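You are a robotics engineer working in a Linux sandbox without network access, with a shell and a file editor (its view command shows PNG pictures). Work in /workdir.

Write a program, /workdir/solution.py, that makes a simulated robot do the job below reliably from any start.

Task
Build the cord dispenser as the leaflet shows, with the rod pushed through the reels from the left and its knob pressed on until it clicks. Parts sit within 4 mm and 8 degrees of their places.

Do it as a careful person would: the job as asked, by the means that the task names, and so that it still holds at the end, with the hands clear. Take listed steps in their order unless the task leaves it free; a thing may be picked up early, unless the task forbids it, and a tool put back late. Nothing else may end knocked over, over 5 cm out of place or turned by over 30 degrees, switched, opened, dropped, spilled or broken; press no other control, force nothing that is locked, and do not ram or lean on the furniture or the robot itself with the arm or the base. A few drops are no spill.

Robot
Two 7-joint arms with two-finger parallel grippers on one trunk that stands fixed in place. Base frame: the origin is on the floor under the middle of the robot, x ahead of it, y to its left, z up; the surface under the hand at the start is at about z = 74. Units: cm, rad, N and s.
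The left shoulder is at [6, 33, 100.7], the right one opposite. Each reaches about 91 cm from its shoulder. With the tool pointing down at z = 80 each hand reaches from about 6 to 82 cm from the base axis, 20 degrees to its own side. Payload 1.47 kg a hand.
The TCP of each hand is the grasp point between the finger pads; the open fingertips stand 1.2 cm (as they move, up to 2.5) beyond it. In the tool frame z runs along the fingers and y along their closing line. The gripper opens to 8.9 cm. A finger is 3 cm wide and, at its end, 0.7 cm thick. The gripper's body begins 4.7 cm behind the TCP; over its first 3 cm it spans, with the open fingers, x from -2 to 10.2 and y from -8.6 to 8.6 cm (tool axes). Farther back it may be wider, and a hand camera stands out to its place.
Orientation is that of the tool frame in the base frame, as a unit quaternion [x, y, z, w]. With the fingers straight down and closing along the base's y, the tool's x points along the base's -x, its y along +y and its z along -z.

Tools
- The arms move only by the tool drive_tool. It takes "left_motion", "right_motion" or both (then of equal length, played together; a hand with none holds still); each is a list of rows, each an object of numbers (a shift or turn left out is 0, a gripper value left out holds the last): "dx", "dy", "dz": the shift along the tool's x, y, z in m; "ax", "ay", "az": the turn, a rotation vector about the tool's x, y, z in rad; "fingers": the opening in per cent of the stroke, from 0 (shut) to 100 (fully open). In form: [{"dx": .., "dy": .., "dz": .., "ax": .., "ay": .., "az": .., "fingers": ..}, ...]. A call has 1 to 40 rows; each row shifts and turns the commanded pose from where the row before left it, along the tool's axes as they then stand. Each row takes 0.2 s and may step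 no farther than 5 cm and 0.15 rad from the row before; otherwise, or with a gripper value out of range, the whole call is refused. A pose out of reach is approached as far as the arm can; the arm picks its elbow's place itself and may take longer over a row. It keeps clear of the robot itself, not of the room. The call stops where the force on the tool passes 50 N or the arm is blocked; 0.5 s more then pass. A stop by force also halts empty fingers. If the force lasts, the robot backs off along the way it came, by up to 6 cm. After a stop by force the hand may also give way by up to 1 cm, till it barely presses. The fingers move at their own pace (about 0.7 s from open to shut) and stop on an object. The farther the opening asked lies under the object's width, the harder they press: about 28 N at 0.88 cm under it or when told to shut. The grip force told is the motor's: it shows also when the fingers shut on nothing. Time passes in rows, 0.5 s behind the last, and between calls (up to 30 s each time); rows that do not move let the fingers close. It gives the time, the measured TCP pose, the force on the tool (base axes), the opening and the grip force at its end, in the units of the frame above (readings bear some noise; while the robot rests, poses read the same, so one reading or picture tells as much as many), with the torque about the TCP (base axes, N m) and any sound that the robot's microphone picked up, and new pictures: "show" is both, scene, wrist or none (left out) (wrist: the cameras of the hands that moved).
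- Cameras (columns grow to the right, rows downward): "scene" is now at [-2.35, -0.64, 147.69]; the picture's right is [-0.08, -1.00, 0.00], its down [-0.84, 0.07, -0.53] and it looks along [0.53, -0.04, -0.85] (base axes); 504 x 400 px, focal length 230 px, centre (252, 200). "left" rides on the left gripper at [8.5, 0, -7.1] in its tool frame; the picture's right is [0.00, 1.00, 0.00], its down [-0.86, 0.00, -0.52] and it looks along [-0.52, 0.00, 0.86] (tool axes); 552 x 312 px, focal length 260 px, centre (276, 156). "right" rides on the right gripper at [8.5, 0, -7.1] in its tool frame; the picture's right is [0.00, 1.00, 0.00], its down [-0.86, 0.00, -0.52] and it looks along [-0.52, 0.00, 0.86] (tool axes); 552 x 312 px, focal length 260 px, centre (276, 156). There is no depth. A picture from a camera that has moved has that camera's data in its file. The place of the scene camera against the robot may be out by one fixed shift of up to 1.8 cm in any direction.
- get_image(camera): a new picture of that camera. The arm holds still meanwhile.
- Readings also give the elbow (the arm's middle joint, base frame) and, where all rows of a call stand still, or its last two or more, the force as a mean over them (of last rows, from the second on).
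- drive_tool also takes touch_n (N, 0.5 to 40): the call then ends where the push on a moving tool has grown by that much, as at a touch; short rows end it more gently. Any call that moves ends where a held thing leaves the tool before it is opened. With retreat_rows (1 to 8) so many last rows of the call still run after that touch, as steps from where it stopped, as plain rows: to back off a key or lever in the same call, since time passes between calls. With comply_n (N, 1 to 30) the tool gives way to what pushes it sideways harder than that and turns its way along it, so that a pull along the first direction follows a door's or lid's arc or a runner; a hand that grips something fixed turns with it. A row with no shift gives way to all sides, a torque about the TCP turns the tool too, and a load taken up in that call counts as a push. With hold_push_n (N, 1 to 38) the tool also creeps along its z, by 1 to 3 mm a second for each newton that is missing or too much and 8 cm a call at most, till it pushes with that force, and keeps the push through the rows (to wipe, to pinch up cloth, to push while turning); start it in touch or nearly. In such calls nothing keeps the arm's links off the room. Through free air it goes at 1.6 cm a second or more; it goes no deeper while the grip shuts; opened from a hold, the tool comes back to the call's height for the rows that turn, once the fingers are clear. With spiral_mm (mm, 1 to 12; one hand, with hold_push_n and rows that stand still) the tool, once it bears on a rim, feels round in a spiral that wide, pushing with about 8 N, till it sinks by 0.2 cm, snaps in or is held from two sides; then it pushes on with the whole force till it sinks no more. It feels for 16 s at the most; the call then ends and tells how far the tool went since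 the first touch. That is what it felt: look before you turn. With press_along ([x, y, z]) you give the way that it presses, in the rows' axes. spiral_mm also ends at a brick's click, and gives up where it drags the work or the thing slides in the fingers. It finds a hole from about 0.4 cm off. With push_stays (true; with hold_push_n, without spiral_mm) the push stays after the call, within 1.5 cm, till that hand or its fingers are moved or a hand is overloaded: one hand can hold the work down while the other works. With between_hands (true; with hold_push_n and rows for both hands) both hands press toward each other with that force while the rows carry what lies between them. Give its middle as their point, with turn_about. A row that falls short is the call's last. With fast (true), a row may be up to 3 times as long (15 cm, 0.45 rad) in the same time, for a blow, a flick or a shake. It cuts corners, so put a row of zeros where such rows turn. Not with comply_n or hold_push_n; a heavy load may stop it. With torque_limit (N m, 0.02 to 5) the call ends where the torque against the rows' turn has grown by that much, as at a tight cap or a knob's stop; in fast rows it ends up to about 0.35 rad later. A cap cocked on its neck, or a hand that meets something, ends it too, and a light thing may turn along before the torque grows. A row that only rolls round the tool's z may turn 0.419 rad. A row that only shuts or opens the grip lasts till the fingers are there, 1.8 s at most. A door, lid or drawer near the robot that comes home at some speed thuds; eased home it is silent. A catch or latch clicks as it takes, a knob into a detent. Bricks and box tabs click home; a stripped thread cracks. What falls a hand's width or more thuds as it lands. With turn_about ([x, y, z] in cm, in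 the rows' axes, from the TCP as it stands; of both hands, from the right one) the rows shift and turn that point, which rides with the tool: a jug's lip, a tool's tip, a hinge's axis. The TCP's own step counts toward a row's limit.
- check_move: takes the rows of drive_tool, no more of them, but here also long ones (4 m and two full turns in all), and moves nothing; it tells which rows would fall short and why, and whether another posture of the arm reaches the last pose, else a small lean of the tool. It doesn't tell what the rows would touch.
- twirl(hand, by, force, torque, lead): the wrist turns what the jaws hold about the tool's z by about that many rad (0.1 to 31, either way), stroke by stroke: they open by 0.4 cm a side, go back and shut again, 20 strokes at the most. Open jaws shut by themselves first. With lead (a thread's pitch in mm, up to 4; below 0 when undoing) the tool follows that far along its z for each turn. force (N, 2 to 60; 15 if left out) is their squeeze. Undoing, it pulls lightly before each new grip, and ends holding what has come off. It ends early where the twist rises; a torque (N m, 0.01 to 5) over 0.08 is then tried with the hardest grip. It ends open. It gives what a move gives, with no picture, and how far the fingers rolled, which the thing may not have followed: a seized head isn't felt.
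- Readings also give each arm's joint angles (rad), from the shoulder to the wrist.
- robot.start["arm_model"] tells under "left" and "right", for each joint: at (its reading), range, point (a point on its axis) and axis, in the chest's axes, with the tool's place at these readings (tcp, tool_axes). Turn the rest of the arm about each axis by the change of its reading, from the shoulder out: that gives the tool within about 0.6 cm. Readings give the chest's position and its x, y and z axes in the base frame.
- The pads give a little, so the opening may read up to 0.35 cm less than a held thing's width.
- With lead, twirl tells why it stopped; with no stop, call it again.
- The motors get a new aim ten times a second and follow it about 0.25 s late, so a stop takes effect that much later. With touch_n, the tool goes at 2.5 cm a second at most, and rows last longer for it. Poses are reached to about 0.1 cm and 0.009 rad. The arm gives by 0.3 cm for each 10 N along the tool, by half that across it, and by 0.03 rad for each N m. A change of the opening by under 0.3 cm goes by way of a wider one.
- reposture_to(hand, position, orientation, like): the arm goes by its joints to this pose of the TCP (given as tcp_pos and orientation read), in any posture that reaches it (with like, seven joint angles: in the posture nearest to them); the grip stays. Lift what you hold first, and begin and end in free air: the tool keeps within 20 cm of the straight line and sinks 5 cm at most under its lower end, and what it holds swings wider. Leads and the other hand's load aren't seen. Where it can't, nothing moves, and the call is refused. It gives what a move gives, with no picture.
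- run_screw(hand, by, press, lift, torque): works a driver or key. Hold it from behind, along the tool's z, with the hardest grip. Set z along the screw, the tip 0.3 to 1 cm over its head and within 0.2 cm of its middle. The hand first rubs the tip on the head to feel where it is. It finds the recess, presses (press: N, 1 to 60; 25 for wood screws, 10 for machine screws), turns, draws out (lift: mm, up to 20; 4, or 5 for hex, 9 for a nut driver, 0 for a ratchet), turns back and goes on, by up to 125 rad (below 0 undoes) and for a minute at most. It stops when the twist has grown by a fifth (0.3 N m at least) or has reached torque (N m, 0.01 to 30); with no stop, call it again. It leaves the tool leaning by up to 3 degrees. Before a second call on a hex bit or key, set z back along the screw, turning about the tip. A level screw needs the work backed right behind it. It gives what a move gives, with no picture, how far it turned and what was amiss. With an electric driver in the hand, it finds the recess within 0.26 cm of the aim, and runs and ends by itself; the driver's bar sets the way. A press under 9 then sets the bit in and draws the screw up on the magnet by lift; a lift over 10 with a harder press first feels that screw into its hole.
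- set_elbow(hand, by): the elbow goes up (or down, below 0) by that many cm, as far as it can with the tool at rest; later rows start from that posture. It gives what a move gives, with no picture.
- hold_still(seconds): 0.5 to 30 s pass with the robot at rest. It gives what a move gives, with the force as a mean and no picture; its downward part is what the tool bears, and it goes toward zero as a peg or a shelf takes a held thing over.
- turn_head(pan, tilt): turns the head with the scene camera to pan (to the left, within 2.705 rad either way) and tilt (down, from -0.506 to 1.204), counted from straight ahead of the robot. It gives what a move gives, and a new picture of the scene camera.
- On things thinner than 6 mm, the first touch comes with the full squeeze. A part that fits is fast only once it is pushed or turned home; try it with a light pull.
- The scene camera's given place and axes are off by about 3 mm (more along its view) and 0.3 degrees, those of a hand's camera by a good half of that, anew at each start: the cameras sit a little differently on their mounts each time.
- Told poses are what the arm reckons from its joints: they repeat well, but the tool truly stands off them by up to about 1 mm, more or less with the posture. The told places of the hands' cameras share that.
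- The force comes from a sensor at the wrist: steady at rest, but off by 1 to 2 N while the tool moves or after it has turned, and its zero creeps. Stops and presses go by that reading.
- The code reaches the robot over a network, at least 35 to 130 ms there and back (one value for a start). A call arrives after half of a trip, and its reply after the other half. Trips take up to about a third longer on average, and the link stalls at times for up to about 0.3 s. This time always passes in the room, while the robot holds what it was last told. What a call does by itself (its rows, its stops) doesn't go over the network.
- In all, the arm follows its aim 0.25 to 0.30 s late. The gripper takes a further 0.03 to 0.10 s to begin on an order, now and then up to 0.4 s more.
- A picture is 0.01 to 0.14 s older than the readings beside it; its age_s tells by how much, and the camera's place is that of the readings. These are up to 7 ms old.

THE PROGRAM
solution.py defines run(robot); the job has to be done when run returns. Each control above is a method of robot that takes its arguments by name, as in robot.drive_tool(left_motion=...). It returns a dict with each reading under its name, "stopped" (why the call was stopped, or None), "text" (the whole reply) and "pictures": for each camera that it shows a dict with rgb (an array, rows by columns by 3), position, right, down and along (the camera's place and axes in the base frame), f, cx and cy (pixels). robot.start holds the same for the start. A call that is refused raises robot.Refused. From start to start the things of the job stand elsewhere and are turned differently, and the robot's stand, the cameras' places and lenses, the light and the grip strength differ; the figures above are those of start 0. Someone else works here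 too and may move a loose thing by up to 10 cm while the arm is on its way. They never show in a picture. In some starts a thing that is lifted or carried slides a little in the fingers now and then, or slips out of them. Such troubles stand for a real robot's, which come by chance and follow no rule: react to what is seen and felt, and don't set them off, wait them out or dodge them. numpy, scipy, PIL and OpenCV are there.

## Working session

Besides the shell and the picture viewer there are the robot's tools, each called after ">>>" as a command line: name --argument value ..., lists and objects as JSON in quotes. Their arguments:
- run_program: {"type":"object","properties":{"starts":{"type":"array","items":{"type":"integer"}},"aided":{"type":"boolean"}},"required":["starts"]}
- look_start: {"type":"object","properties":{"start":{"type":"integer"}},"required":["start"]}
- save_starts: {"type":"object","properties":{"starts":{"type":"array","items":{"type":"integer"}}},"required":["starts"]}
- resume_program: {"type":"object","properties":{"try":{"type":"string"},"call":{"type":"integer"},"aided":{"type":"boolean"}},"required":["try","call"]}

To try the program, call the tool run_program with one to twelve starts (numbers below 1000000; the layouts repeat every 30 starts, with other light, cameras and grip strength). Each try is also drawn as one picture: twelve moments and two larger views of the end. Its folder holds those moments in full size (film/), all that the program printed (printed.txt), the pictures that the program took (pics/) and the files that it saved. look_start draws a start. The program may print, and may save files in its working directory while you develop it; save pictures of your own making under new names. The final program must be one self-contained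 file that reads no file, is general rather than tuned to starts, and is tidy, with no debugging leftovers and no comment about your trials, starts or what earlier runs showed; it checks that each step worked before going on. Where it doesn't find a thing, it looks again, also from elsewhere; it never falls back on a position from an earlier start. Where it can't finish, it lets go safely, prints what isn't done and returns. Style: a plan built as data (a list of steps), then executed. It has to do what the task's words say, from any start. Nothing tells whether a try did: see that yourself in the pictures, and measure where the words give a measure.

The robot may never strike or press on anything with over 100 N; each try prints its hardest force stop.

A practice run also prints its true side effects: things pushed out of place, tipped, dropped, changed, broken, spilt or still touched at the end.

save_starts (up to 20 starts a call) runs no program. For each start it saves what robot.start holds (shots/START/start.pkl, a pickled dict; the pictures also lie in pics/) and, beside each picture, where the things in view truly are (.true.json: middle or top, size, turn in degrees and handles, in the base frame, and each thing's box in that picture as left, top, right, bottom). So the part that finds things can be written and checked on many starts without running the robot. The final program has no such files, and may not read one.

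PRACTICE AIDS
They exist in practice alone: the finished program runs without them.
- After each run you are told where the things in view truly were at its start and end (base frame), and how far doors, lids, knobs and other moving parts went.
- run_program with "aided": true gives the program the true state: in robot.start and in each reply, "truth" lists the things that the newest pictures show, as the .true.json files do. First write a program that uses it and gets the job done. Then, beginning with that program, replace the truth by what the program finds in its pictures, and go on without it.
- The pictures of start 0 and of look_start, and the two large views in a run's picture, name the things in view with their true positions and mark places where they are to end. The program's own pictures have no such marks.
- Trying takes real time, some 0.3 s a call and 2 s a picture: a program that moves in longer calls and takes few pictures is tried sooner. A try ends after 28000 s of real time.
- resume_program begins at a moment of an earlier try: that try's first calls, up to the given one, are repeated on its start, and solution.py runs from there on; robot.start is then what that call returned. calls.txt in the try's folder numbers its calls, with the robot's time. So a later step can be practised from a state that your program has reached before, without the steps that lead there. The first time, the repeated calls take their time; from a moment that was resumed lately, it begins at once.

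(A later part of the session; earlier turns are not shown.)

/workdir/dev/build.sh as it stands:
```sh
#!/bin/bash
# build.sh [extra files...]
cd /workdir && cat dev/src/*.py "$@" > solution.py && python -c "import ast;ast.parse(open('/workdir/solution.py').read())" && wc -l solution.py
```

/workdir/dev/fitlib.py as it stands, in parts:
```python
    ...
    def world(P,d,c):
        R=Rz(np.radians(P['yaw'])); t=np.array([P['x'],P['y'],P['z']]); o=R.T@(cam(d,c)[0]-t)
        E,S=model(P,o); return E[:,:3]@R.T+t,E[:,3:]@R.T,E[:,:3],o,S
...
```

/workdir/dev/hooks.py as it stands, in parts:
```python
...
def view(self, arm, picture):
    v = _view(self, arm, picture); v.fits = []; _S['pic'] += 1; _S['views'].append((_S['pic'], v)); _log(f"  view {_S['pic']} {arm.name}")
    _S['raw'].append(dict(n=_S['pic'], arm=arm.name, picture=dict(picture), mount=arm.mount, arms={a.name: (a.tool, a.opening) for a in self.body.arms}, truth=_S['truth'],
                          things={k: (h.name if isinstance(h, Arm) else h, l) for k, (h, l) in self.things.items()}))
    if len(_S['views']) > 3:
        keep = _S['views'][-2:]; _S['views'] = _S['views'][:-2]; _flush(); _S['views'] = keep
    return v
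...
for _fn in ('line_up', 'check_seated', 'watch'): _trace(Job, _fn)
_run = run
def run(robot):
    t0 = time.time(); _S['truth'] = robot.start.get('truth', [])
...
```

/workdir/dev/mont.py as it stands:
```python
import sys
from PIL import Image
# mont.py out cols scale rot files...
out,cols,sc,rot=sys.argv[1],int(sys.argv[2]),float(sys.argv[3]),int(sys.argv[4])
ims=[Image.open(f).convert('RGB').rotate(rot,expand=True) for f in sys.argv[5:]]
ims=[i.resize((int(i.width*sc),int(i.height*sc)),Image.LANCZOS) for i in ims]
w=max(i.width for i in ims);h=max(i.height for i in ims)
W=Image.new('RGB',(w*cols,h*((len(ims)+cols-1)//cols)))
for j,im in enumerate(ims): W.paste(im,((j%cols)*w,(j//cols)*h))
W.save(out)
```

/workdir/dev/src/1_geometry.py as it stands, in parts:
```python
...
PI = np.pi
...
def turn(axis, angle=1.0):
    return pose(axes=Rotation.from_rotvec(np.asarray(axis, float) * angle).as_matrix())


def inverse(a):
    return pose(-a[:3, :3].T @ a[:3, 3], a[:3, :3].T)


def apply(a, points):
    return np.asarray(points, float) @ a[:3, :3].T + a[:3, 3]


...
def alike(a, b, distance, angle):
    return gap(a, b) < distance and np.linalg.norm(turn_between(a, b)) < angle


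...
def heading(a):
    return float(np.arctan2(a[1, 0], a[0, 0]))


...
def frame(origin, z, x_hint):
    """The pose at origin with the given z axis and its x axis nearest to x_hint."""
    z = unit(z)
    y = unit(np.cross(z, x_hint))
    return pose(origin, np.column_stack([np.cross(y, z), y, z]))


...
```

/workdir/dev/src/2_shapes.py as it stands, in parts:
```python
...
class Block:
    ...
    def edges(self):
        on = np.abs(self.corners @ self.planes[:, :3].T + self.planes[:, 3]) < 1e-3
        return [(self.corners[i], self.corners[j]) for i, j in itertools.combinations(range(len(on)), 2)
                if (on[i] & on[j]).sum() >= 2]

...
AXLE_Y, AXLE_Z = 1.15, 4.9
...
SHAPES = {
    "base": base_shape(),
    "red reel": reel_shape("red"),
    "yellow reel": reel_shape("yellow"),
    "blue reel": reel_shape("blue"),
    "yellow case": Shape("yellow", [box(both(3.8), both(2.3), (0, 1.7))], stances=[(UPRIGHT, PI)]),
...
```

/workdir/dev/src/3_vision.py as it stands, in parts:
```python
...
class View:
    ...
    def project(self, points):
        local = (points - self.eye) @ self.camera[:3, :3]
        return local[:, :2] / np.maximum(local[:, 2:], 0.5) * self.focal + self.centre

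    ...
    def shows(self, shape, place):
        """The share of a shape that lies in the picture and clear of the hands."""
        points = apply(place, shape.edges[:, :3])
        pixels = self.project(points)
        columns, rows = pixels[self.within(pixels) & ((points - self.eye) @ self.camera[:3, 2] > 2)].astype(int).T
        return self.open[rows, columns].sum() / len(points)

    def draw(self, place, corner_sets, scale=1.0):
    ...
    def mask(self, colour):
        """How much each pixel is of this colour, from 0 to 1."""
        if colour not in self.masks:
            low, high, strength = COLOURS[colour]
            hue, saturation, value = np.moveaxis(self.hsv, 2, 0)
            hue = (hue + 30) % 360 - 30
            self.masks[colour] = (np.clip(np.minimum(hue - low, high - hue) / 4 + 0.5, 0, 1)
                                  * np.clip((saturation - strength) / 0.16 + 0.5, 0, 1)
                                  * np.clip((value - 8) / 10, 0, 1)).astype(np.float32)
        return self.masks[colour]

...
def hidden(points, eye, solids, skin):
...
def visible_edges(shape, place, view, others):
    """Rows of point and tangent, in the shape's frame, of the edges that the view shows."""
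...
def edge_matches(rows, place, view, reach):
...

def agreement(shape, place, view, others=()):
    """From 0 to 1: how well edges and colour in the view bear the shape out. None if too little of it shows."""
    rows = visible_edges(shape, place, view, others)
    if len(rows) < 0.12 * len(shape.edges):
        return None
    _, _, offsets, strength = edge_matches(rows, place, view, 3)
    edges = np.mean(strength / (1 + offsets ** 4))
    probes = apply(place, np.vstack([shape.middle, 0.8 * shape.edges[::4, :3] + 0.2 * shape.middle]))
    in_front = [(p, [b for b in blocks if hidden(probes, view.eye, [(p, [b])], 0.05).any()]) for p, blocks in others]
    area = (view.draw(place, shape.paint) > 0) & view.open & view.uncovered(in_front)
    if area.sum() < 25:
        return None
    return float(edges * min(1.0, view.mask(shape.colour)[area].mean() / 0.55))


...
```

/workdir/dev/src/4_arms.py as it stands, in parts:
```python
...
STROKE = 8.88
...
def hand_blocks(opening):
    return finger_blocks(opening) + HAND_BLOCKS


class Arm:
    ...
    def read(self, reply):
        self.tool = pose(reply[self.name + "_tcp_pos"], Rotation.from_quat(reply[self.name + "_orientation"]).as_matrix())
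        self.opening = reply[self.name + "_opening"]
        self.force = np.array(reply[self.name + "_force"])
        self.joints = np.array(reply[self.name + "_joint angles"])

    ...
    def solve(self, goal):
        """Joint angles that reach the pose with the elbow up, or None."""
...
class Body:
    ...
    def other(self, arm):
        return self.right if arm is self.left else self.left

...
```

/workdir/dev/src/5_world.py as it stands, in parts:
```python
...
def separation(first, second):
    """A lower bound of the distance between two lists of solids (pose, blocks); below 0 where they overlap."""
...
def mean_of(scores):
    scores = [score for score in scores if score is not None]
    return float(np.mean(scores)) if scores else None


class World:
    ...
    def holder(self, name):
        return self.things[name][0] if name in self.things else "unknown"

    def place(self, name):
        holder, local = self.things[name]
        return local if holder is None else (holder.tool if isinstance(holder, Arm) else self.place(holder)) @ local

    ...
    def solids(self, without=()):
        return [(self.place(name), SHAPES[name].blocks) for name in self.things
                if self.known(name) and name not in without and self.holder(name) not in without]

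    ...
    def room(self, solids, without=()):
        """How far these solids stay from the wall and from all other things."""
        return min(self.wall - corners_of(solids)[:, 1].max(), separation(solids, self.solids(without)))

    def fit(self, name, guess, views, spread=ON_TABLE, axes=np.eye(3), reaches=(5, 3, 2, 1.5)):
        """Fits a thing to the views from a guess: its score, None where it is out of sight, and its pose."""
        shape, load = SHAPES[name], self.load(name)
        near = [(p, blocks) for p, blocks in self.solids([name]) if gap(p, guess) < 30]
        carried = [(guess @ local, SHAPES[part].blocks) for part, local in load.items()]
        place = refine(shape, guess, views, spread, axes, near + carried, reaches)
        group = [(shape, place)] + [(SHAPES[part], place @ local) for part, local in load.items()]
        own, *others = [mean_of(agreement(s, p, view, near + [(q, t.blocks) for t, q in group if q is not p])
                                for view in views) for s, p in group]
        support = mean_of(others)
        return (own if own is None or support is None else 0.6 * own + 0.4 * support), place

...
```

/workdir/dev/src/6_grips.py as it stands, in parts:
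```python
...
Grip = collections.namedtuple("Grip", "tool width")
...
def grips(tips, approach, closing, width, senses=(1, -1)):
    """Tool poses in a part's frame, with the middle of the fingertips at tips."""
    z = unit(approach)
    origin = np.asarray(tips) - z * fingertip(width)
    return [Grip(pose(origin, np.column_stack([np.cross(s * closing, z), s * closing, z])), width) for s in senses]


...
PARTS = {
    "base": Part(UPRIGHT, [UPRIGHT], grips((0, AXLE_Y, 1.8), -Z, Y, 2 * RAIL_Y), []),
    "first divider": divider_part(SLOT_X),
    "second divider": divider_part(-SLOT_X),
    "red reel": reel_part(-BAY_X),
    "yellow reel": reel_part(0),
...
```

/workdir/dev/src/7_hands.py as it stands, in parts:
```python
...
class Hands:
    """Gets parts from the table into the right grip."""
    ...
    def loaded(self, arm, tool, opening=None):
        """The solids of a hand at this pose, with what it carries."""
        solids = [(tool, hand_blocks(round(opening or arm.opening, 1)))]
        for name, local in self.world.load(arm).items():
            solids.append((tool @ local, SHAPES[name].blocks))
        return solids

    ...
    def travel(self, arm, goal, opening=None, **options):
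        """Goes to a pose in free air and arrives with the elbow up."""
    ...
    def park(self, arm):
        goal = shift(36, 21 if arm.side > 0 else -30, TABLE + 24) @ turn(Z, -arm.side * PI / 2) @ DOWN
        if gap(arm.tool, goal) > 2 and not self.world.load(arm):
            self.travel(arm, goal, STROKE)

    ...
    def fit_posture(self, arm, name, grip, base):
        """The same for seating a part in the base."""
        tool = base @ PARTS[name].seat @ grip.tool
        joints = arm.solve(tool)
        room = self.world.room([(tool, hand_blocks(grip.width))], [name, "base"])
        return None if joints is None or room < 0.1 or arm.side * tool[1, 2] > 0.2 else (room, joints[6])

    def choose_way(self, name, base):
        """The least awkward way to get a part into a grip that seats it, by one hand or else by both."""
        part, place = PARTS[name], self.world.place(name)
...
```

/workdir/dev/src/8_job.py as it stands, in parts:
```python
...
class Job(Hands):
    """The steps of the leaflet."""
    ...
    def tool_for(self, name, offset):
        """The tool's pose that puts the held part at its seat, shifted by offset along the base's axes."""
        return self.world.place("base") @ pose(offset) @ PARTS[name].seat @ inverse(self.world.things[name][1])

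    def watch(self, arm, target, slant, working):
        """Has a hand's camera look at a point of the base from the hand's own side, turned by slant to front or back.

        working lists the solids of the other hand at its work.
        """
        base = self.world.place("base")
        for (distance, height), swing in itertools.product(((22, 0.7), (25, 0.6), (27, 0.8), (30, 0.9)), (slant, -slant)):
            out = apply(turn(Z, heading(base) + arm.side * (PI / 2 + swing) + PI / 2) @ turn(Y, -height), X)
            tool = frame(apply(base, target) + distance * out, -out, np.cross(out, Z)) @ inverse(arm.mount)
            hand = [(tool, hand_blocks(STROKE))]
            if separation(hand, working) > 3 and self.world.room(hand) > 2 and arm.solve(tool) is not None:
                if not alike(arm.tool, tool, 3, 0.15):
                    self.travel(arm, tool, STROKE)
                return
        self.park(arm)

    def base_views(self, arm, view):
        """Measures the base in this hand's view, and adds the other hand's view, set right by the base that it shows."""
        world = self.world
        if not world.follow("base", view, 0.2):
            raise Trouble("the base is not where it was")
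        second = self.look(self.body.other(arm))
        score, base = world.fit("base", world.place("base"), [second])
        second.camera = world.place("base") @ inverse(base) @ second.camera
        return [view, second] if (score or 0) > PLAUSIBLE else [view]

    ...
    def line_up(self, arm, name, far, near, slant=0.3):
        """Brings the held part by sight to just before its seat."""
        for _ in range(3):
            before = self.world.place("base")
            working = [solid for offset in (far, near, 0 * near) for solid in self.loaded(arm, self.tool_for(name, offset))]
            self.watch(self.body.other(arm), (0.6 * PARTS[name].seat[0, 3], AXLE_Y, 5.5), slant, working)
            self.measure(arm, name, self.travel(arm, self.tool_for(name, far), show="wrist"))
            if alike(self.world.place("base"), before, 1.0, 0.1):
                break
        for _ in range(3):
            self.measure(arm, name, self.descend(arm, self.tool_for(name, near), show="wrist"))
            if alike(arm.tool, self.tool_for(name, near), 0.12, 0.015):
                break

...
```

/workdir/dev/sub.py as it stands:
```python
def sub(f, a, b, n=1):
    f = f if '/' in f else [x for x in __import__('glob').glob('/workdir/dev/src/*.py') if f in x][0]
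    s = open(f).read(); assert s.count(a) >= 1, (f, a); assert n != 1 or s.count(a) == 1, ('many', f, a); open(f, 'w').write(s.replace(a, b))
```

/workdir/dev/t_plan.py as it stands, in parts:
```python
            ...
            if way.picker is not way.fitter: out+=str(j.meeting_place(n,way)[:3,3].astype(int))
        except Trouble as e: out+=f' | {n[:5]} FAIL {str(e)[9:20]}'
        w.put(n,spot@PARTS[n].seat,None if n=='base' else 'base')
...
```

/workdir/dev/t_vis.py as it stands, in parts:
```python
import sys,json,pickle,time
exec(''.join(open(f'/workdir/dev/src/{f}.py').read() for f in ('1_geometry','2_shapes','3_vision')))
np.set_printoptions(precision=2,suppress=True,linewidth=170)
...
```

```bash
cd /workdir && sed -n '/line_up/,$p' runs/014_start1/dev.log | cut -c1-190 | head -48; echo; sed -n '/line_up/,$p' runs/014_start2/dev.log | cut -c1-190 | head -42; python dev/mont.py /tmp/m.jpg 2 0.7 0 runs/014_start1/ov_01[3-8].jpg
```

```text
> line_up first divider
> watch
#25 t57.5 drive r n40 {} p[ 38.93 -28.3   98.53] F[-0.1  0.4  0.2] o8.88 g0.1 q3=-0.04 q7=0.83  
#26 t60.1 drive r n9 {} p[ 36.03 -29.99  97.98] F[-0.1  0.4  0.4] o8.88 g0.0 q3=0.10 q7=1.61  
#27 t61.1 drive r n2 {} p[ 36.03 -29.97  97.96] F[0.1 0.2 0.3] o8.88 g0.2 q3=0.10 q7=1.61  
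#28 t64.2 drive l n12 {} p[53.89 -1.54 87.86] F[-1.  -0.2 -0.9] o5.67 g26.0 q3=-0.05 q7=-0.96  
#29 t65.3 drive l n2 {'show': 'wrist'} p[53.88 -1.45 85.3 ] F[-0.3 -0.5 -0.6] o5.67 g25.9 q3=-0.05 q7=-0.97  
  view 13 left
    held1 first divider [0.72] first 0.72 n1 moved [0. 0. 0.] nominal+ [0. 0. 0.] rot [0. 0. 0.] err[ 0.08  0.25 -0.41]
    fit base 0.81 moved [ 0.02 -0.04  0.01] rot [-0.05  0.04 -0.06] err[0.05 0.07 0.09]
  view 14 right
    fit base 0.71 moved [ 0.02  0.15 -0.03] rot [ 0.01 -0.03  0.09] err[0.06 0.22 0.06]
    held2 first divider [0.72] first 0.71 n91 moved [ 0.02  0.   -0.2 ] nominal+ [ 0.02  0.   -0.2 ] rot [-0.64 -0.07 -0.38] err[ 0.08  0.23 -0.21]
    offset first divider [-0.02 -0.04  5.57] rot [-0.56  0.09  0.28]
#30 t69.7 drive l n8 {'touch_n': 5, 'show': 'wrist'} p[53.89 -1.44 82.03] F[0.  0.5 0. ] o5.67 g25.6 q3=-0.04 q7=-0.97  
  view 15 left
    held1 first divider [0.4] first 0.40 n91 moved [-0.04 -0.02  0.03] nominal+ [-0.02 -0.02 -0.17] rot [-0.61  1.06 -0.46] err[ 0.13  0.28 -0.21]
    fit base 0.83 moved [0.01 0.04 0.  ] rot [ 0.1  -0.01 -0.03] err[0.05 0.1  0.09]
  view 16 right
    fit base 0.71 moved [ 0.01  0.15 -0.06] rot [ 0.   -0.02  0.18] err[0.06 0.25 0.03]
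    held2 first divider [0.41] first 0.40 n91 moved [-0.02 -0.    0.02] nominal+ [-0.04 -0.02 -0.15] rot [-0.64  1.13 -0.48] err[ 0.13  0.3  -0.23]
    offset first divider [-0.02  0.03  2.25] rot [-0.01 -1.12 -0.08]
#31 t74.1 drive l n2 {'touch_n': 5, 'show': 'wrist'} p[53.89 -1.48 82.16] F[-0.1 -0.2 -0.2] o5.67 g26.1 q3=-0.05 q7=-0.95  
  view 17 left
    held1 first divider [0.44] first 0.44 n91 moved [ 0.01  0.   -0.01] nominal+ [-0.03 -0.01 -0.16] rot [-0.73  1.16 -0.49] err[ 0.04  0.3  -0.19]
    fit base 0.8 moved [-0.02 -0.02  0.01] rot [-0.02  0.05  0.02] err[0.03 0.08 0.1 ]
  view 18 right
    fit base 0.73 moved [ 0.03  0.16 -0.06] rot [-0.   -0.03  0.14] err[0.06 0.24 0.04]
    held2 first divider [0.43] first 0.42 n91 moved [ 0.03  0.   -0.04] nominal+ [-0.   -0.01 -0.2 ] rot [-0.78  0.98 -0.47] err[ 0.04  0.26 -0.15]
    offset first divider [-0.04  0.06  2.43] rot [ 0.23  0.03 -0.1 ]
#32 t78.2 drive l n1 {} p[53.9  -1.47 82.03] F[-0.2 -0.3 -0.1] o5.67 g25.3 q3=-0.05 q7=-0.95  
#33 t80.0 drive l n11 {'touch_n': 5, 'show': 'wrist'} p[53.89 -1.43 81.16] F[-0.1  0.4  0.3] o5.67 g25.4 q3=-0.05 q7=-0.95 STOP stopped in row 6 (left hand): the force on the tool changed by
  view 19 left
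    held1 first divider [0.21] first 0.21 n91 moved [0. 0. 0.] nominal+ [-0.   -0.01 -0.2 ] rot [-0.78  0.98 -0.47] err[ 0.04  0.31 -0.15]
> recover
#34 t82.5 drive l n4 {} p[53.82 -1.47 87.68] F[ 0.3  0.4 -0.2] o5.67 g25.5 q3=-0.04 q7=-0.95  
> fetch first divider
> line_up first divider
> watch
#35 t83.5 drive l n2 {'show': 'wrist'} p[53.82 -1.61 85.12] F[ 0.2  0.2 -0.1] o5.67 g25.6 q3=-0.04 q7=-0.95  
  view 20 left
    held1 first divider [0.69] first 0.69 n1 moved [0. 0. 0.] nominal+ [-0.   -0.01 -0.2 ] rot [-0.78  0.98 -0.47] err[ 0.05  0.33 -0.19]
    fit base 0.85 moved [0.   0.01 0.01] rot [-0.01  0.01  0.07] err[0.04 0.09 0.11]
  view 21 right
    fit base 0.72 moved [ 0.02  0.12 -0.04] rot [ 0.01 -0.03  0.06] err[0.05 0.21 0.07]
    held2 first divider [0.67] first 0.67 n1 moved [ 0.02  0.01 -0.03] nominal+ [ 0.02 -0.   -0.23] rot [-0.37  0.69 -0.16] err[ 0.04  0.31 -0.16]
    offset first divider [ 0.12 -0.05  5.41] rot [ 0.25  0.23 -0.49]
#36 t86.2 drive l n8 {'touch_n': 5, 'show': 'wrist'} p[53.93 -1.5  82.13] F[ 0.5  0.1 -0.1] o5.67 g25.9 q3=-0.03 q7=-0.95  

> line_up first divider
> watch
#24 t65.0 drive r n40 {} p[ 39.74 -28.32  98.53] F[ 2.4 -1.3  1.8] o8.87 g0.1 q3=-0.49 q7=0.95  
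#25 t67.5 drive r n9 {} p[ 36.04 -30.04  98.04] F[ 2.  -0.7  1.5] o8.87 g0.0 q3=-0.26 q7=1.82  
#26 t68.5 drive r n2 {} p[ 36.06 -30.02  98.04] F[ 1.8 -1.2  1.4] o8.87 g0.0 q3=-0.26 q7=1.82  
#27 t71.0 drive l n9 {} p[58.28  2.56 87.38] F[-0.2  0.4 -0.2] o5.68 g20.3 q3=0.31 q7=-0.94  
#28 t72.2 drive l n2 {'show': 'wrist'} p[58.17  2.57 84.9 ] F[ 0.1  0.1 -0.2] o5.68 g20.3 q3=0.31 q7=-0.93  
  view 13 left
    held1 first divider [0.64] first 0.64 n1 moved [0. 0. 0.] nominal+ [ 0.11 -0.   -0.48] rot [ 0.68 -1.    0.02] err[-0.05  0.13 -0.03]
    fit base 0.8 moved [-0.02 -0.02  0.03] rot [-0.1   0.04  0.03] err[0.02 0.04 0.14]
  view 14 right
    fit base 0.62 moved [ 0.29 -0.16 -0.05] rot [-0.04 -0.07 -1.77] err[ 0.3  -0.12  0.09]
    held2 first divider [0.72] first 0.71 n91 moved [-0.13  0.01  0.13] nominal+ [-0.02  0.01 -0.35] rot [ 0.51  1.18 -0.46] err[-0.07  0.26 -0.16]
    offset first divider [-0.09 -0.05  5.26] rot [-0.11 -1.83  0.42]
#29 t76.2 drive l n7 {'touch_n': 5, 'show': 'wrist'} p[58.19  2.32 82.  ] F[ 0.1 -0.1  0.3] o5.68 g20.0 q3=0.29 q7=-0.91  
  view 15 left
    held1 first divider [0.63] first 0.63 n1 moved [0. 0. 0.] nominal+ [-0.02  0.01 -0.35] rot [ 0.51  1.18 -0.46] err[-0.05  0.27 -0.16]
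    fit base 0.83 moved [-0.01 -0.01 -0.01] rot [0.01 0.05 0.08] err[0.01 0.03 0.13]
  view 16 right
    fit base 0.61 moved [ 0.3  -0.11 -0.05] rot [-0.05 -0.08 -1.76] err[ 0.31 -0.08  0.09]
    held2 first divider [0.61] first 0.61 n1 moved [ 0.02 -0.03 -0.03] nominal+ [-0.   -0.01 -0.38] rot [-0.13  1.21 -0.95] err[-0.02  0.26 -0.13]
    offset first divider [ 0.04 -0.02  2.41] rot [-0.77 -0.18  0.42]
#30 t77.7 drive l n2 {'touch_n': 5, 'show': 'wrist'} p[58.12  2.36 82.02] F[-0.1 -0.1 -0.3] o5.68 g20.3 q3=0.28 q7=-0.91  
  view 17 left
    held1 first divider [0.63] first 0.63 n1 moved [0. 0. 0.] nominal+ [-0.   -0.01 -0.38] rot [-0.13  1.21 -0.95] err[ 0.03  0.2  -0.11]
    fit base 0.82 moved [0.01 0.03 0.01] rot [ 0.02  0.03 -0.09] err[0.03 0.06 0.14]
  view 18 right
    fit base 0.58 moved [ 0.28 -0.13 -0.05] rot [-0.05 -0.07 -1.65] err[ 0.31 -0.07  0.09]
    held2 first divider [0.64] first 0.64 n1 moved [-0.03  0.    0.03] nominal+ [-0.03 -0.01 -0.35] rot [-0.22  1.46 -0.89] err[ 0.03  0.23 -0.14]
    offset first divider [-0.01 -0.06  2.39] rot [-0.11 -0.21 -0.04]
#31 t78.9 drive l n1 {} p[58.06  2.3  81.9 ] F[ 0.   0.  -0.3] o5.68 g19.8 q3=0.28 q7=-0.90  
#32 t80.6 drive l n11 {'touch_n': 5, 'show': 'wrist'} p[58.17  2.32 81.1 ] F[0.1 0.1 0.7] o5.68 g20.1 q3=0.28 q7=-0.90 STOP stopped in row 5 (left hand): the force on the tool changed by as 
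  view 19 left
    held1 first divider [0.39] first 0.39 n91 moved [-0.03  0.    0.06] nominal+ [-0.06 -0.01 -0.29] rot [-0.25  2.25 -0.51] err[-0.02  0.34 -0.22]
    fit base 0.84 moved [ 0.   -0.   -0.02] rot [-0.02  0.04  0.05] err[0.04 0.06 0.12]
  view 20 right
    fit base 0.63 moved [ 0.34 -0.05 -0.05] rot [-0.05 -0.07 -1.85] err[0.37 0.01 0.07]
    held2 first divider [0.39] first 0.39 n91 moved [ 0.05  0.01 -0.07] nominal+ [-0.01 -0.   -0.36] rot [-0.31  2.09 -0.6 ] err[-0.03  0.29 -0.15]
    offset first divider [ 0.04 -0.03  1.5 ] rot [-0.16 -0.33 -0.38]
> recover
#33 t85.1 drive l n4 {} p[58.16  2.38 87.58] F[ 0.  -0.3  0. ] o5.68 g19.8 q3=0.30 q7=-0.92  
> fetch first divider
```

View /tmp/m.jpg

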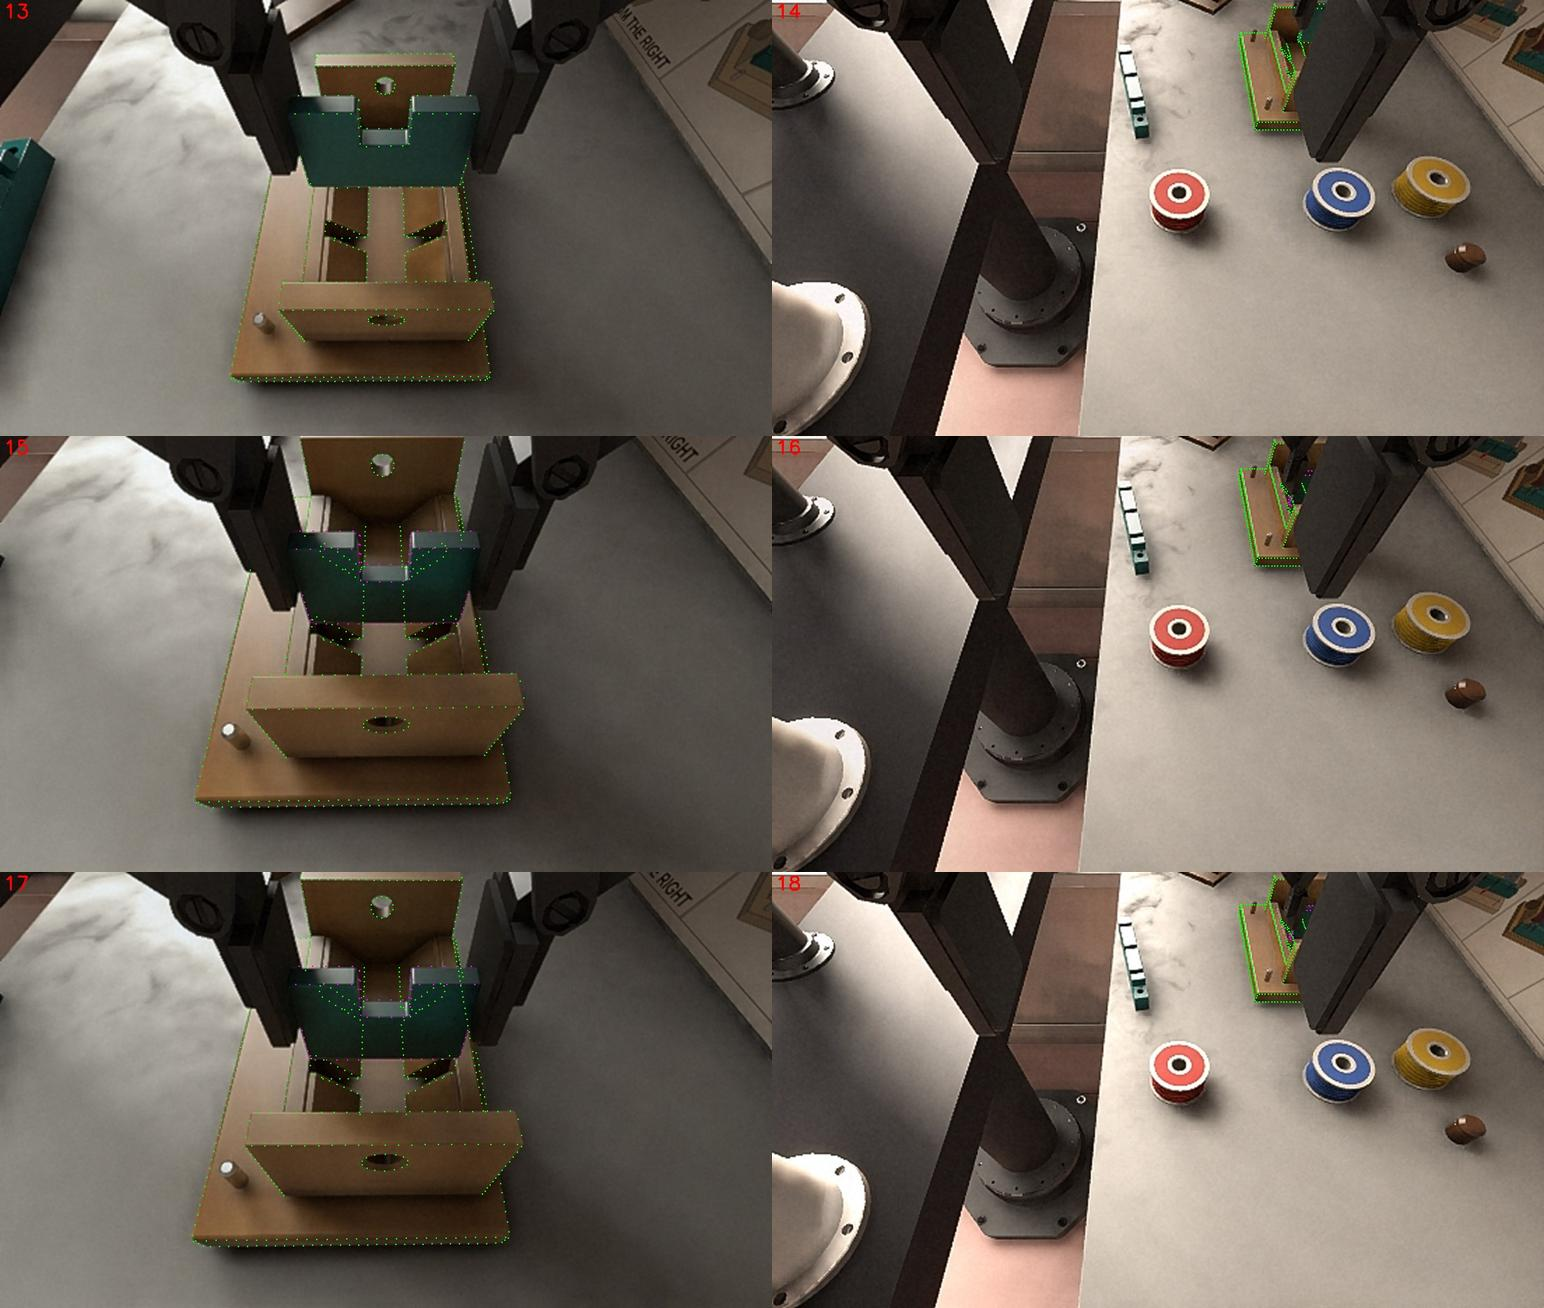

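```bash
cd /workdir && cat > dev/off.py <<'E'
import sys, pickle, json, glob, types, time
exec(''.join(open(f).read() for f in sorted(glob.glob('/workdir/dev/src/*.py'))))
np.set_printoptions(precision=2, suppress=True, linewidth=200)
NM = {'base': 'dispenser base', 'red reel': 'red cord reel', 'yellow reel': 'yellow cord reel', 'blue reel': 'blue cord reel', 'comb': 'cord comb',
       'rest': 'parts rest', 'knob': 'rod knob', 'rod': 'reel rod', 'first divider': 'divider', 'second divider': 'divider', 'leaflet': 'leaflet',
       'yellow case': 'yellow sample case', 'green case': 'green sample case'}
@functools.cache
def raws(run): return pickle.load(open(glob.glob(f'/workdir/runs/{run}*/views.pkl')[0], 'rb'))
def load(run, n):
    r = raws(run)[n - 1]; job = Job(types.SimpleNamespace(start=pickle.load(open('/workdir/shots/0/start.pkl', 'rb'))))
    arms = {a.name: a for a in job.body.arms}
    for a in job.body.arms:
        a.tool, a.opening = r['arms'][a.name]; a.aim = a.tool
        ms = [x['mount'] for x in raws(run)[:n + 1] if x['arm'] == a.name]
        if ms: a.mount = ms[-1]
    job.world.things = {k: (arms.get(h, h), l) for k, (h, l) in r['things'].items()}
    job.world.wall = r.get('wall', 45); job.grip = {k: Grip(*g) for k, g in r.get('grip', {}).items()}
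    job.truth = r['truth']
    return job, job.world.view(arms[r['arm']], r['picture']), arms[r['arm']]
def err(job, name, place):
    ts = [t for t in job.truth if t['name'] == NM.get(name)]
    return min((apply(place, SHAPES[name].middle) - t['centre'] for t in ts), key=np.linalg.norm) if ts else None
def overlay(v, items, k=3, crop=None, others=()):
    im = cv2.resize(v.rgb, None, fx=k, fy=k, interpolation=cv2.INTER_CUBIC)
    for name, p in items:
        rows = visible_edges(SHAPES[name], p, v, [(q, SHAPES[o].blocks) for o, q in items if o != name] + list(others))
        for x, y in (v.project(apply(p, rows[:, :3])) + 0.5) * k: cv2.circle(im, (int(x * 8), int(y * 8)), 10, (0, 255, 0), -1, cv2.LINE_AA, 3)
    if crop is not None:
        c = (v.project(crop[0][None])[0] * k).astype(int); r = int(crop[1] * k); im = np.pad(im, ((r, r), (r, r), (0, 0)))[c[1]:c[1] + 2 * r, c[0]:c[0] + 2 * r]
    return np.ascontiguousarray(im[::-1, ::-1, ::-1])
E
python - <<'E'
exec(open('/workdir/dev/sub.py').read())
sub('dev/hooks.py', "truth=_S['truth'],\n", "truth=_S['truth'], wall=self.wall,\n                          grip={k: tuple(g) for k, g in _S['job'].grip.items()},\n")
sub('dev/hooks.py', "_run = run\n", "_init = Hands.__init__\ndef init(self, robot):\n    _S['job'] = self; _init(self, robot)\nHands.__init__ = init\n_run = run\n")
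E
cat > /tmp/t.py <<'E'
exec(open('/workdir/dev/off.py').read())
job, v, arm = load('014_start1', 19); w = job.world; name = 'first divider'; p = w.place(name); sh = SHAPES[name]
others = w.solids([name])
rows = visible_edges(sh, p, v, others); _, _, o, s = edge_matches(rows, p, v, 3); print(len(rows), len(sh.edges), np.mean(s / (1 + o ** 4)))
area = (v.draw(p, sh.paint) > 0) & v.open; print(area.sum(), v.mask('teal')[area].mean(), np.percentile(v.hsv[area], (10, 50, 90), axis=0), np.median(v.rgb[area], axis=0))
probes = apply(p, np.vstack([sh.middle, 0.8 * sh.edges[::4, :3] + 0.2 * sh.middle]))
print([[hidden(probes, v.eye, [(q, [b])], 0.05).sum() for b in bl] for q, bl in others])
base = w.place('base'); job.grip[name] = PARTS[name].grips[0]
working = [solid for off in (5.4 * Z, 2.4 * Z, 0 * Z) for solid in job.loaded(arm, job.tool_for(name, off))]
a = job.body.right
for (distance, height), swing in itertools.product(((22, 0.7), (25, 0.6), (27, 0.8), (30, 0.9), (26, 0.5), (30,.6)), (0.3, -0.3)):
    out = apply(turn(Z, heading(base) + a.side * (PI / 2 + swing) + PI / 2) @ turn(Y, -height), X)
    tool = frame(apply(base, (1.3, AXLE_Y, 5.5)) + distance * out, -out, np.cross(out, Z)) @ inverse(a.mount)
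    hand = [(tool, hand_blocks(STROKE))]
    print(distance, height, swing, tool[:3, 3], separation(hand, working), w.room(hand), a.solve(tool))
E
python /tmp/t.py
```

```text
71 124 0.6483838766097483
6827 0.18116891 [[ 89.15   0.15  18.98]
 [145.62   0.36  27.25]
 [189.42   0.54  92.27]] [18. 27. 20.]
[[np.int64(0), np.int64(0), np.int64(0)], [np.int64(0), np.int64(0), np.int64(0), np.int64(0)], [np.int64(0), np.int64(0), np.int64(0), np.int64(0), np.int64(0), np.int64(0), np.int64(0), np.int64(0), np.int64(0), np.int64(0), np.int64(0)], [np.int64(0), np.int64(0), np.int64(0)], [np.int64(0), np.int64(0), np.int64(0)], [np.int64(0), np.int64(0), np.int64(0)], [np.int64(0), np.int64(0), np.int64(0), np.int64(0), np.int64(0)], [np.int64(0)], [np.int64(0), np.int64(0)], [np.int64(0)], [np.int64(0)], [np.int64(0)]]
22 0.7 0.3 [51.89 -7.03 89.64] -3.449751428437544 5.0 [0.44 0.14 0.01 2.16 0.39 0.65 2.03]
22 0.7 -0.3 [55.86 -7.04 89.64] -3.4235036425236824 5.0 [0.36 0.36 0.01 1.81 0.39 0.98 1.42]
25 0.6 0.3 [ 50.86 -10.33  90.61] -2.117407131995387 5.0 [0.37 0.04 0.01 2.27 0.58 0.63 1.81]
25 0.6 -0.3 [ 56.87 -10.34  90.61] -2.076885424497368 5.0 [0.26 0.36 0.01 1.8  0.49 1.06 1.28]
27 0.8 0.3 [51.16 -9.36 93.85] -2.9627280188098917 5.0 [0.41 0.06 0.01 2.1  0.23 0.84 2.15]
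27 0.8 -0.3 [56.57 -9.37 93.85] -2.9147235429911103 5.0 [0.35 0.3  0.01 1.75 0.25 1.09 1.51]
30 0.9 0.3 [51.05 -9.73 97.04] -1.5210552772562362 5.0 [0.44 0.06 0.   1.99 0.11 1.01 2.26]
30 0.9 -0.3 [56.69 -9.75 97.04] -1.6225408844830733 5.0 [0.38 0.28 0.   1.68 0.14 1.17 1.6 ]
26 0.5 0.3 [ 50.29 -12.18  90.02] -0.3350499535994267 5.0 [0.32 0.   0.01 2.35 0.79 0.61 1.58]
26 0.5 -0.3 [ 57.44 -12.19  90.02] -0.3054003118834654 5.0 [0.19 0.39 0.01 1.78 0.59 1.11 1.16]
30 0.6 0.3 [ 49.64 -14.27  93.44] 1.7833133805890906 5.0 [ 0.28 -0.08  0.01  2.32  0.54  0.73  1.78]
30 0.6 -0.3 [ 58.09 -14.29  93.44] 1.803969061864544 5.0 [0.18 0.34 0.   1.74 0.46 1.16 1.25]
```

```bash
cd /workdir && python - <<'E'
exec(open('/workdir/dev/sub.py').read())
sub('7_hands', """        tool = base @ PARTS[name].seat @ grip.tool
        joints = arm.solve(tool)
        room = self.world.room([(tool, hand_blocks(grip.width))], [name, "base"])
        return None if joints is None or room < 0.1 or arm.side * tool[1, 2] > 0.2 else (room, joints[6])
""", """        tool = base @ PARTS[name].seat @ grip.tool
        if arm.side * tool[1, 2] > 0.2 or (arm.side * tool[1, 0] < -0.7 and name != "base"):
            return None
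        joints = arm.solve(tool)
        room = self.world.room([(tool, hand_blocks(grip.width))], [name, "base"])
        return None if joints is None or room < 0.1 else (room, joints[6])
""")
sub('7_hands', '"""The same for seating a part in the base."""', '"""The same for seating a part in the base, with the wrist and the camera on the arm\'s own side."""')
sub('3_vision', """np.clip(np.minimum(hue - low, high - hue) / 4 + 0.5, 0, 1)""", """np.clip((np.minimum(hue - low, high - hue) + shade) / 4 + 0.5, 0, 1)""")
sub('3_vision', """            hue = (hue + 30) % 360 - 30
""", """            hue, shade = (hue + 30) % 360 - 30, np.clip(0.5 * (55 - value), 0, 15)
""")
sub('3_vision', """def agreement(shape, place, view, others=()):
    \"\"\"From 0 to 1: how well edges and colour in the view bear the shape out. None if too little of it shows.\"\"\"""", """def agreement(shape, place, view, others=(), trust=0.0):
    \"\"\"From 0 to 1: how well edges and colour in the view bear the shape out. None if too little of it shows.

    trust is the least that the colour counts for.
    \"\"\"""")
sub('3_vision', "min(1.0, view.mask(shape.colour)[area].mean() / 0.55)", "np.clip(view.mask(shape.colour)[area].mean() / 0.55, trust, 1)")
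sub('5_world', """        own, *others = [mean_of(agreement(s, p, view, near + [(q, t.blocks) for t, q in group if q is not p])
""", """        trust = 0.9 if isinstance(self.holder(name), Arm) else 0.0
        own, *others = [mean_of(agreement(s, p, view, near + [(q, t.blocks) for t, q in group if q is not p], trust)
""")
s = open('dev/src/8_job.py').read()
a, b = s.index('    def watch(self'), s.index('    def base_views(self')
s = s[:a] + '''    def vantage(self, arm, target, slant, working):
        """A pose from which a hand sees a point of the base from its own side, turned by slant to front or back.

        It keeps clear of the solids in working.
        """
        base = self.world.place("base")
        for (distance, height), swing in itertools.product(((24, 0.6), (27, 0.65), (30, 0.7), (33, 0.9)), (slant, -slant)):
            out = apply(turn(Z, heading(base) + PI / 2 + arm.side * (PI / 2 + swing)) @ turn(Y, -height), X)
            tool = frame(apply(base, target) + distance * out, -out, np.cross(out, Z)) @ inverse(arm.mount)
            hand = [(tool, hand_blocks(STROKE))]
            if separation(hand, working) > 3 and self.world.room(hand) > 2 and arm.solve(tool) is not None:
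                return tool
        return None

    def watch(self, arm, name, offsets, slant):
        \"\"\"Has the other hand watch the place where this one holds a part at these offsets from its seat.\"\"\"
        watcher = self.body.other(arm)
        working = [solid for offset in offsets for solid in self.loaded(arm, self.tool_for(name, offset))]
        tool = self.vantage(watcher, (0.6 * PARTS[name].seat[0, 3], AXLE_Y, 5.5), slant, working)
        if tool is None:
            self.park(watcher)
        elif not alike(watcher.tool, tool, 3.5, 0.15):
            self.travel(watcher, tool, STROKE)

''' + s[b:]
s = s.replace("""            working = [solid for offset in (far, near, 0 * near) for solid in self.loaded(arm, self.tool_for(name, offset))]
            self.watch(self.body.other(arm), (0.6 * PARTS[name].seat[0, 3], AXLE_Y, 5.5), slant, working)
""", """            self.watch(arm, name, (far, near, 0.4 * near), slant)
""")
open('dev/src/8_job.py', 'w').write(s)
sub('dev/t_plan.py', "        except Trouble as e: out+=f' | {n[:5]} FAIL", """            if n != 'base':
                w.things[n] = (way.fitter, inverse(way.grip.tool)); far, near = {'rod': (-18.6*X, -16.2*X), 'knob': (4.5*X, 2.6*X)}.get(n, (7.9*Z, 4.9*Z) if 'reel' in n else (5.4*Z, 2.4*Z))
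                working = [solid for o in (far, near, 0.4 * near) for solid in j.loaded(way.fitter, j.tool_for(n, o), way.grip.width)]
                wa = j.body.other(way.fitter); tg = (0.6 * PARTS[n].seat[0, 3], AXLE_Y, 5.5); t = j.vantage(wa, tg, 0.7 if n in ('rod', 'knob') else 0.3, working)
                out += ' vNONE' if t is None else ' v%d%s' % (round(np.linalg.norm((t @ wa.mount)[:3, 3] - apply(spot, tg))), 'f' if (t @ wa.mount)[0, 3] < apply(spot, tg)[0] else 'b')
        except Trouble as e: out+=f' | {n[:5]} FAIL""")
E
export OMP_NUM_THREADS=1 OPENBLAS_NUM_THREADS=1; (python dev/t_plan.py $(seq 0 5) > /tmp/a.txt 2>&1 &) ; python dev/t_plan.py 6 10 18 24 28 29 > /tmp/b.txt 2>&1; sleep 5; cat /tmp/a.txt /tmp/b.txt; dev/build.sh dev/hooks.py
```

```text
0 wall 40 base d[0. 0.] -90 | base rr | first ll v30f | secon ll v27f | red r rl[44 -2 85] v24f | yello rl[44 -2 85] v27f | blue  rl[ 40 -14  85] vNONE | rod ll v24f | knob rr v24f | comb rr v27f 5s
1 wall 42 base d[0. 0.] -90 | base ll | first ll v30f | secon ll v27f | red r rl[ 40 -18  85] v24f | yello rl[ 40 -18  85] v27f | blue  rl[ 44 -18  85] vNONE | rod ll v24f | knob rr v24f | comb rr v27f 5s
2 wall 42 base d[0. 0.] -90 | base ll | first ll v30f | secon ll v27f | red r rl[ 36 -14  85] v24f | yello rl[ 36 -14  85] v27f | blue  rl[ 44 -10  85] vNONE | rod ll v24f | knob rr v24f | comb rr v27f 5s
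3 wall 38 base d[0. 0.] -92 | base rr | first ll v30f | secon ll v27f | red r rl[56 -6 85] v24f | yello rl[56 -6 85] v27f | blue  rl[ 40 -22  85] vNONE | rod ll v24f | knob rr v24f | comb ll v27f 5s
4 wall 41 base d[ 0. -2.] -90 | base ll | first ll v30f | secon ll v27f | red r rl[ 44 -10  85] v24f | yello rl[ 44 -10  85] v27f | blue  rl[ 44 -14  85] vNONE | rod ll v24f | knob rr v24f | comb ll v27f 2s
5 wall 39 base d[-4.  0.] -90 | base rr | first ll v30f | secon ll v27f | red r rl[48 -2 85] v24f | yello lr[52 -2 85] v27f | blue  rl[ 36 -14  85] vNONE | rod ll v24b | knob rr v24f | comb rr v27f 5s
6 wall 52 base d[0. 0.] -90 | base ll | first ll v30f | secon ll v27f | red r rl[ 44 -14  85] v24f | yello rl[ 48 -10  85] v27f | blue  rl[ 44 -10  85] vNONE | rod ll v24b | knob rr v24f | comb ll v27f 3s
10 wall 44 base d[0. 0.] -90 | base ll | first ll v30f | secon ll v27f | red r rl[ 36 -22  85] v24f | yello rl[ 40 -14  85] v27f | blue  rl[ 40 -14  85] vNONE | rod ll v24f | knob rr v24f | comb ll v27f 5s
18 wall 48 base d[0. 0.] -103 | base ll | first ll v30f | secon ll v27f | red r rl[ 44 -10  85] v24f | yello rl[ 52 -14  85] v27f | blue  rl[36 -6 85] vNONE | rod ll v24f | knob rr v24f | comb ll v27f 2s
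24 wall 52 base d[0. 0.] -83 | base ll | first ll v30f | secon ll v27f | red r rl[ 48 -14  85] v24f | yello rl[ 52 -14  85] v27f | blue  rl[ 44 -10  85] vNONE | rod ll v24f | knob rr v24f | comb ll v27f 3s
28 wall 43 base d[0. 0.] -90 | base ll | first ll v30f | secon ll v27f | red r rl[56 -6 85] v24f | yello rl[ 48 -22  85] v27f | blue  rl[ 48 -22  85] vNONE | rod ll v24b | knob rr v24f | comb FAIL no way to t 5s
29 wall 41 base d[0. 0.] -90 | base rr | first ll v30f | secon ll v27f | red r rl[36 -2 85] v24f | yello rl[36 -2 85] v27f | blue  rl[36 -2 85] vNONE | rod ll v24f | knob rr v24f | comb rr v27f 5s
1512 solution.py
```

```bash
cd /workdir && sed -i 's/((24, 0.6), (27, 0.65), (30, 0.7), (33, 0.9))/((24, 0.6), (27, 0.62), (30, 0.65), (34, 0.65))/; s/(0.6 \* PARTS\[name\].seat\[0, 3\], AXLE_Y, 5.5)/(PARTS[name].seat[0, 3], AXLE_Y, 5)/' dev/src/8_job.py && sed -i 's/(0.6 \* PARTS\[n\].seat\[0, 3\], AXLE_Y, 5.5)/(PARTS[n].seat[0, 3], AXLE_Y, 5)/' dev/t_plan.py && export OMP_NUM_THREADS=1 OPENBLAS_NUM_THREADS=1 && python dev/t_plan.py 1 2 && dev/build.sh dev/hooks.py
```

```text
1 wall 42 base d[0. 0.] -90 | base ll | first ll v27f | secon ll v27f | red r rl[ 40 -18  85] v27f | yello rl[ 40 -18  85] v27f | blue  rl[ 44 -18  85] v27f | rod ll v24f | knob rr v24f | comb rr v24b 5s
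2 wall 42 base d[0. 0.] -90 | base ll | first ll v27f | secon ll v27f | red r rl[ 36 -14  85] v27f | yello rl[ 36 -14  85] v27f | blue  rl[ 44 -10  85] v27f | rod ll v24f | knob rr v24f | comb rr v24b 5s
1512 solution.py
```

>>> run_program --starts '[1,2]' --aided true

```text
start 1: the program ran to its end; ended at 184 s after 90 calls; force stops 0; side effects: none; picture: runs/015_start1/film.png
truly, at the start (base frame, cm): dispenser base middle [52.8, 0.4, 77.1], turned -48.0 degrees; divider middle [44.9, 29.1, 76.6], turned -129.0 degrees; divider middle [40.5, 23.6, 76.6], turned -129.0 degrees; red cord reel middle [37.9, -18.6, 75.5], turned 32.0 degrees; yellow cord reel middle [62.8, -17.0, 75.5], turned -77.0 degrees; blue cord reel middle [53.4, -18.5, 75.5], turned 63.0 degrees; reel rod middle [48.1, 23.5, 76.7], turned -39.0 degrees; cord comb middle [32.7, -1.7, 75.5], turned -79.0 degrees; rod knob middle [63.6, -24.4, 75.1], turned 42.0 degrees; parts rest middle [44.5, 24.9, 75.4], turned -129.0 degrees; yellow sample case middle [50.0, -42.5, 74.8], turned -6.0 degrees
truly, at the end (base frame, cm): dispenser base middle [52.8, 0.4, 77.1], turned -90.0 degrees; divider middle [54.0, 2.6, 77.4], turned -90.0 degrees; divider middle [53.9, -1.8, 77.4], turned -90.0 degrees; red cord reel middle [37.9, -18.6, 75.5], turned 32.0 degrees; yellow cord reel middle [62.8, -17.0, 75.5], turned -77.0 degrees; blue cord reel middle [53.4, -18.5, 75.5], turned 63.0 degrees; reel rod middle [48.1, 23.5, 76.7], turned -39.0 degrees; cord comb middle [32.7, -1.7, 75.5], turned -79.0 degrees; rod knob middle [63.6, -24.4, 75.1], turned 42.0 degrees; parts rest middle [44.5, 24.9, 75.4], turned -129.0 degrees; yellow sample case middle [50.0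, -42.5, 74.8], turned -6.0 degrees; leaflet middle [83.6, 2.5, 87.3], turned -85.0 degrees; brown mailer left inner wall middle [48.7, -53.6, 74.1], turned to 0.0 degrees (shut 90.0, open 0.0); brown mailer left wall top middle [48.7, -57.0, 74.1], turned to 0.0 degrees (shut 90.0, open 0.0); brown mailer left front ear middle [40.3, -61.6, 74.1], turned to -0.0 degrees (shut 90.0, open 0.0); brown mailer left outer wall middle [48.7, -60.5, 74.1], turned to -0.0 degrees (shut 90.0, open 0.0)
truly, parts that move: brown mailer left inner wall turns from 90 (shut) to 0 (open) degrees: 0 at the start, 0 to 0 on the way, 0 at the end; brown mailer left wall top turns from 90 (shut) to 0 (open) degrees: 0 at the start, 0 to 0 on the way, 0 at the end; brown mailer left front ear turns from 90 (shut) to 0 (open) degrees: -0 at the start, -0 to -0 on the way, -0 at the end; brown mailer left outer wall turns from 90 (shut) to 0 (open) degrees: -0 at the start, -0 to -0 on the way, -0 at the end
base standing with its pins toward the robot: the part slipped out of the left hand
red reel in the left bay: the red reel does not stay where it is seen
red reel in the left bay: the red reel does not stay where it is seen
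red reel in the left bay: the red reel does not stay where it is seen
red reel in the left bay: there is no way to take hold of the red reel
Not done: red reel in the left bay
calls 80 views 50 real 246 cpu 28

start 2: the program ran to its end; ended at 111 s after 59 calls; force stops 0; side effects: divider is still touched; picture: runs/015_start2/film.png
truly, at the start (base frame, cm): dispenser base middle [57.0, 4.6, 77.1], turned 25.0 degrees; divider middle [45.2, 28.8, 76.6], turned -117.0 degrees; divider middle [42.0, 22.5, 76.6], turned -117.0 degrees; red cord reel middle [44.3, -25.6, 75.5], turned -117.0 degrees; yellow cord reel middle [68.6, -18.3, 75.5], turned -126.0 degrees; blue cord reel middle [46.4, -8.9, 75.5], turned 81.0 degrees; reel rod middle [49.4, 23.9, 76.7], turned -27.0 degrees; cord comb middle [59.6, -14.9, 75.5], turned -70.0 degrees; rod knob middle [61.9, -33.4, 75.1], turned -180.0 degrees; parts rest middle [45.6, 24.6, 75.4], turned -117.0 degrees; yellow sample case middle [55.0, -37.5, 74.8], turned -6.0 degrees; brown mailer left inner wall middle [53.7, -48.6, 74.1], turned to 0.0 degrees (shut 90.0, open 0.0)
truly, at the end (base frame, cm): dispenser base middle [56.9, 4.7, 77.1], turned -90.0 degrees; divider middle [45.2, 28.8, 76.6], turned -117.0 degrees; divider middle [58.1, 2.5, 79.1], turned -90.0 degrees; red cord reel middle [44.3, -25.6, 75.5], turned -117.0 degrees; yellow cord reel middle [68.6, -18.3, 75.5], turned -126.0 degrees; blue cord reel middle [46.4, -8.9, 75.5], turned 81.0 degrees; reel rod middle [49.4, 23.9, 76.7], turned -27.0 degrees; cord comb middle [59.6, -14.9, 75.5], turned -70.0 degrees; rod knob middle [61.9, -33.4, 75.1], turned -180.0 degrees; parts rest middle [45.6, 24.6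, 75.4], turned -117.0 degrees; leaflet middle [87.6, 6.8, 87.3], turned -97.0 degrees; yellow sample case middle [55.0, -37.5, 74.8], turned -6.0 degrees; green sample case middle [67.0, -44.5, 74.8], turned 5.0 degrees; brown mailer left inner wall middle [53.7, -48.6, 74.1], turned to 0.0 degrees (shut 90.0, open 0.0)
truly, parts that move: brown mailer left inner wall turns from 90 (shut) to 0 (open) degrees: 0 at the start, 0 to 0 on the way, 0 at the end; brown mailer left wall top turns from 90 (shut) to 0 (open) degrees: 0 at the start, 0 to 0 on the way, 0 at the end; brown mailer left outer wall turns from 90 (shut) to 0 (open) degrees: -0 at the start, -0 to -0 on the way, -0 at the end
first divider in its slot: the first divider does not go down
first divider in its slot: the first divider does not go down
first divider in its slot: the first divider does not go down
first divider in its slot: the first divider does not go down
Not done: first divider in its slot
calls 47 views 36 real 158 cpu 10
```

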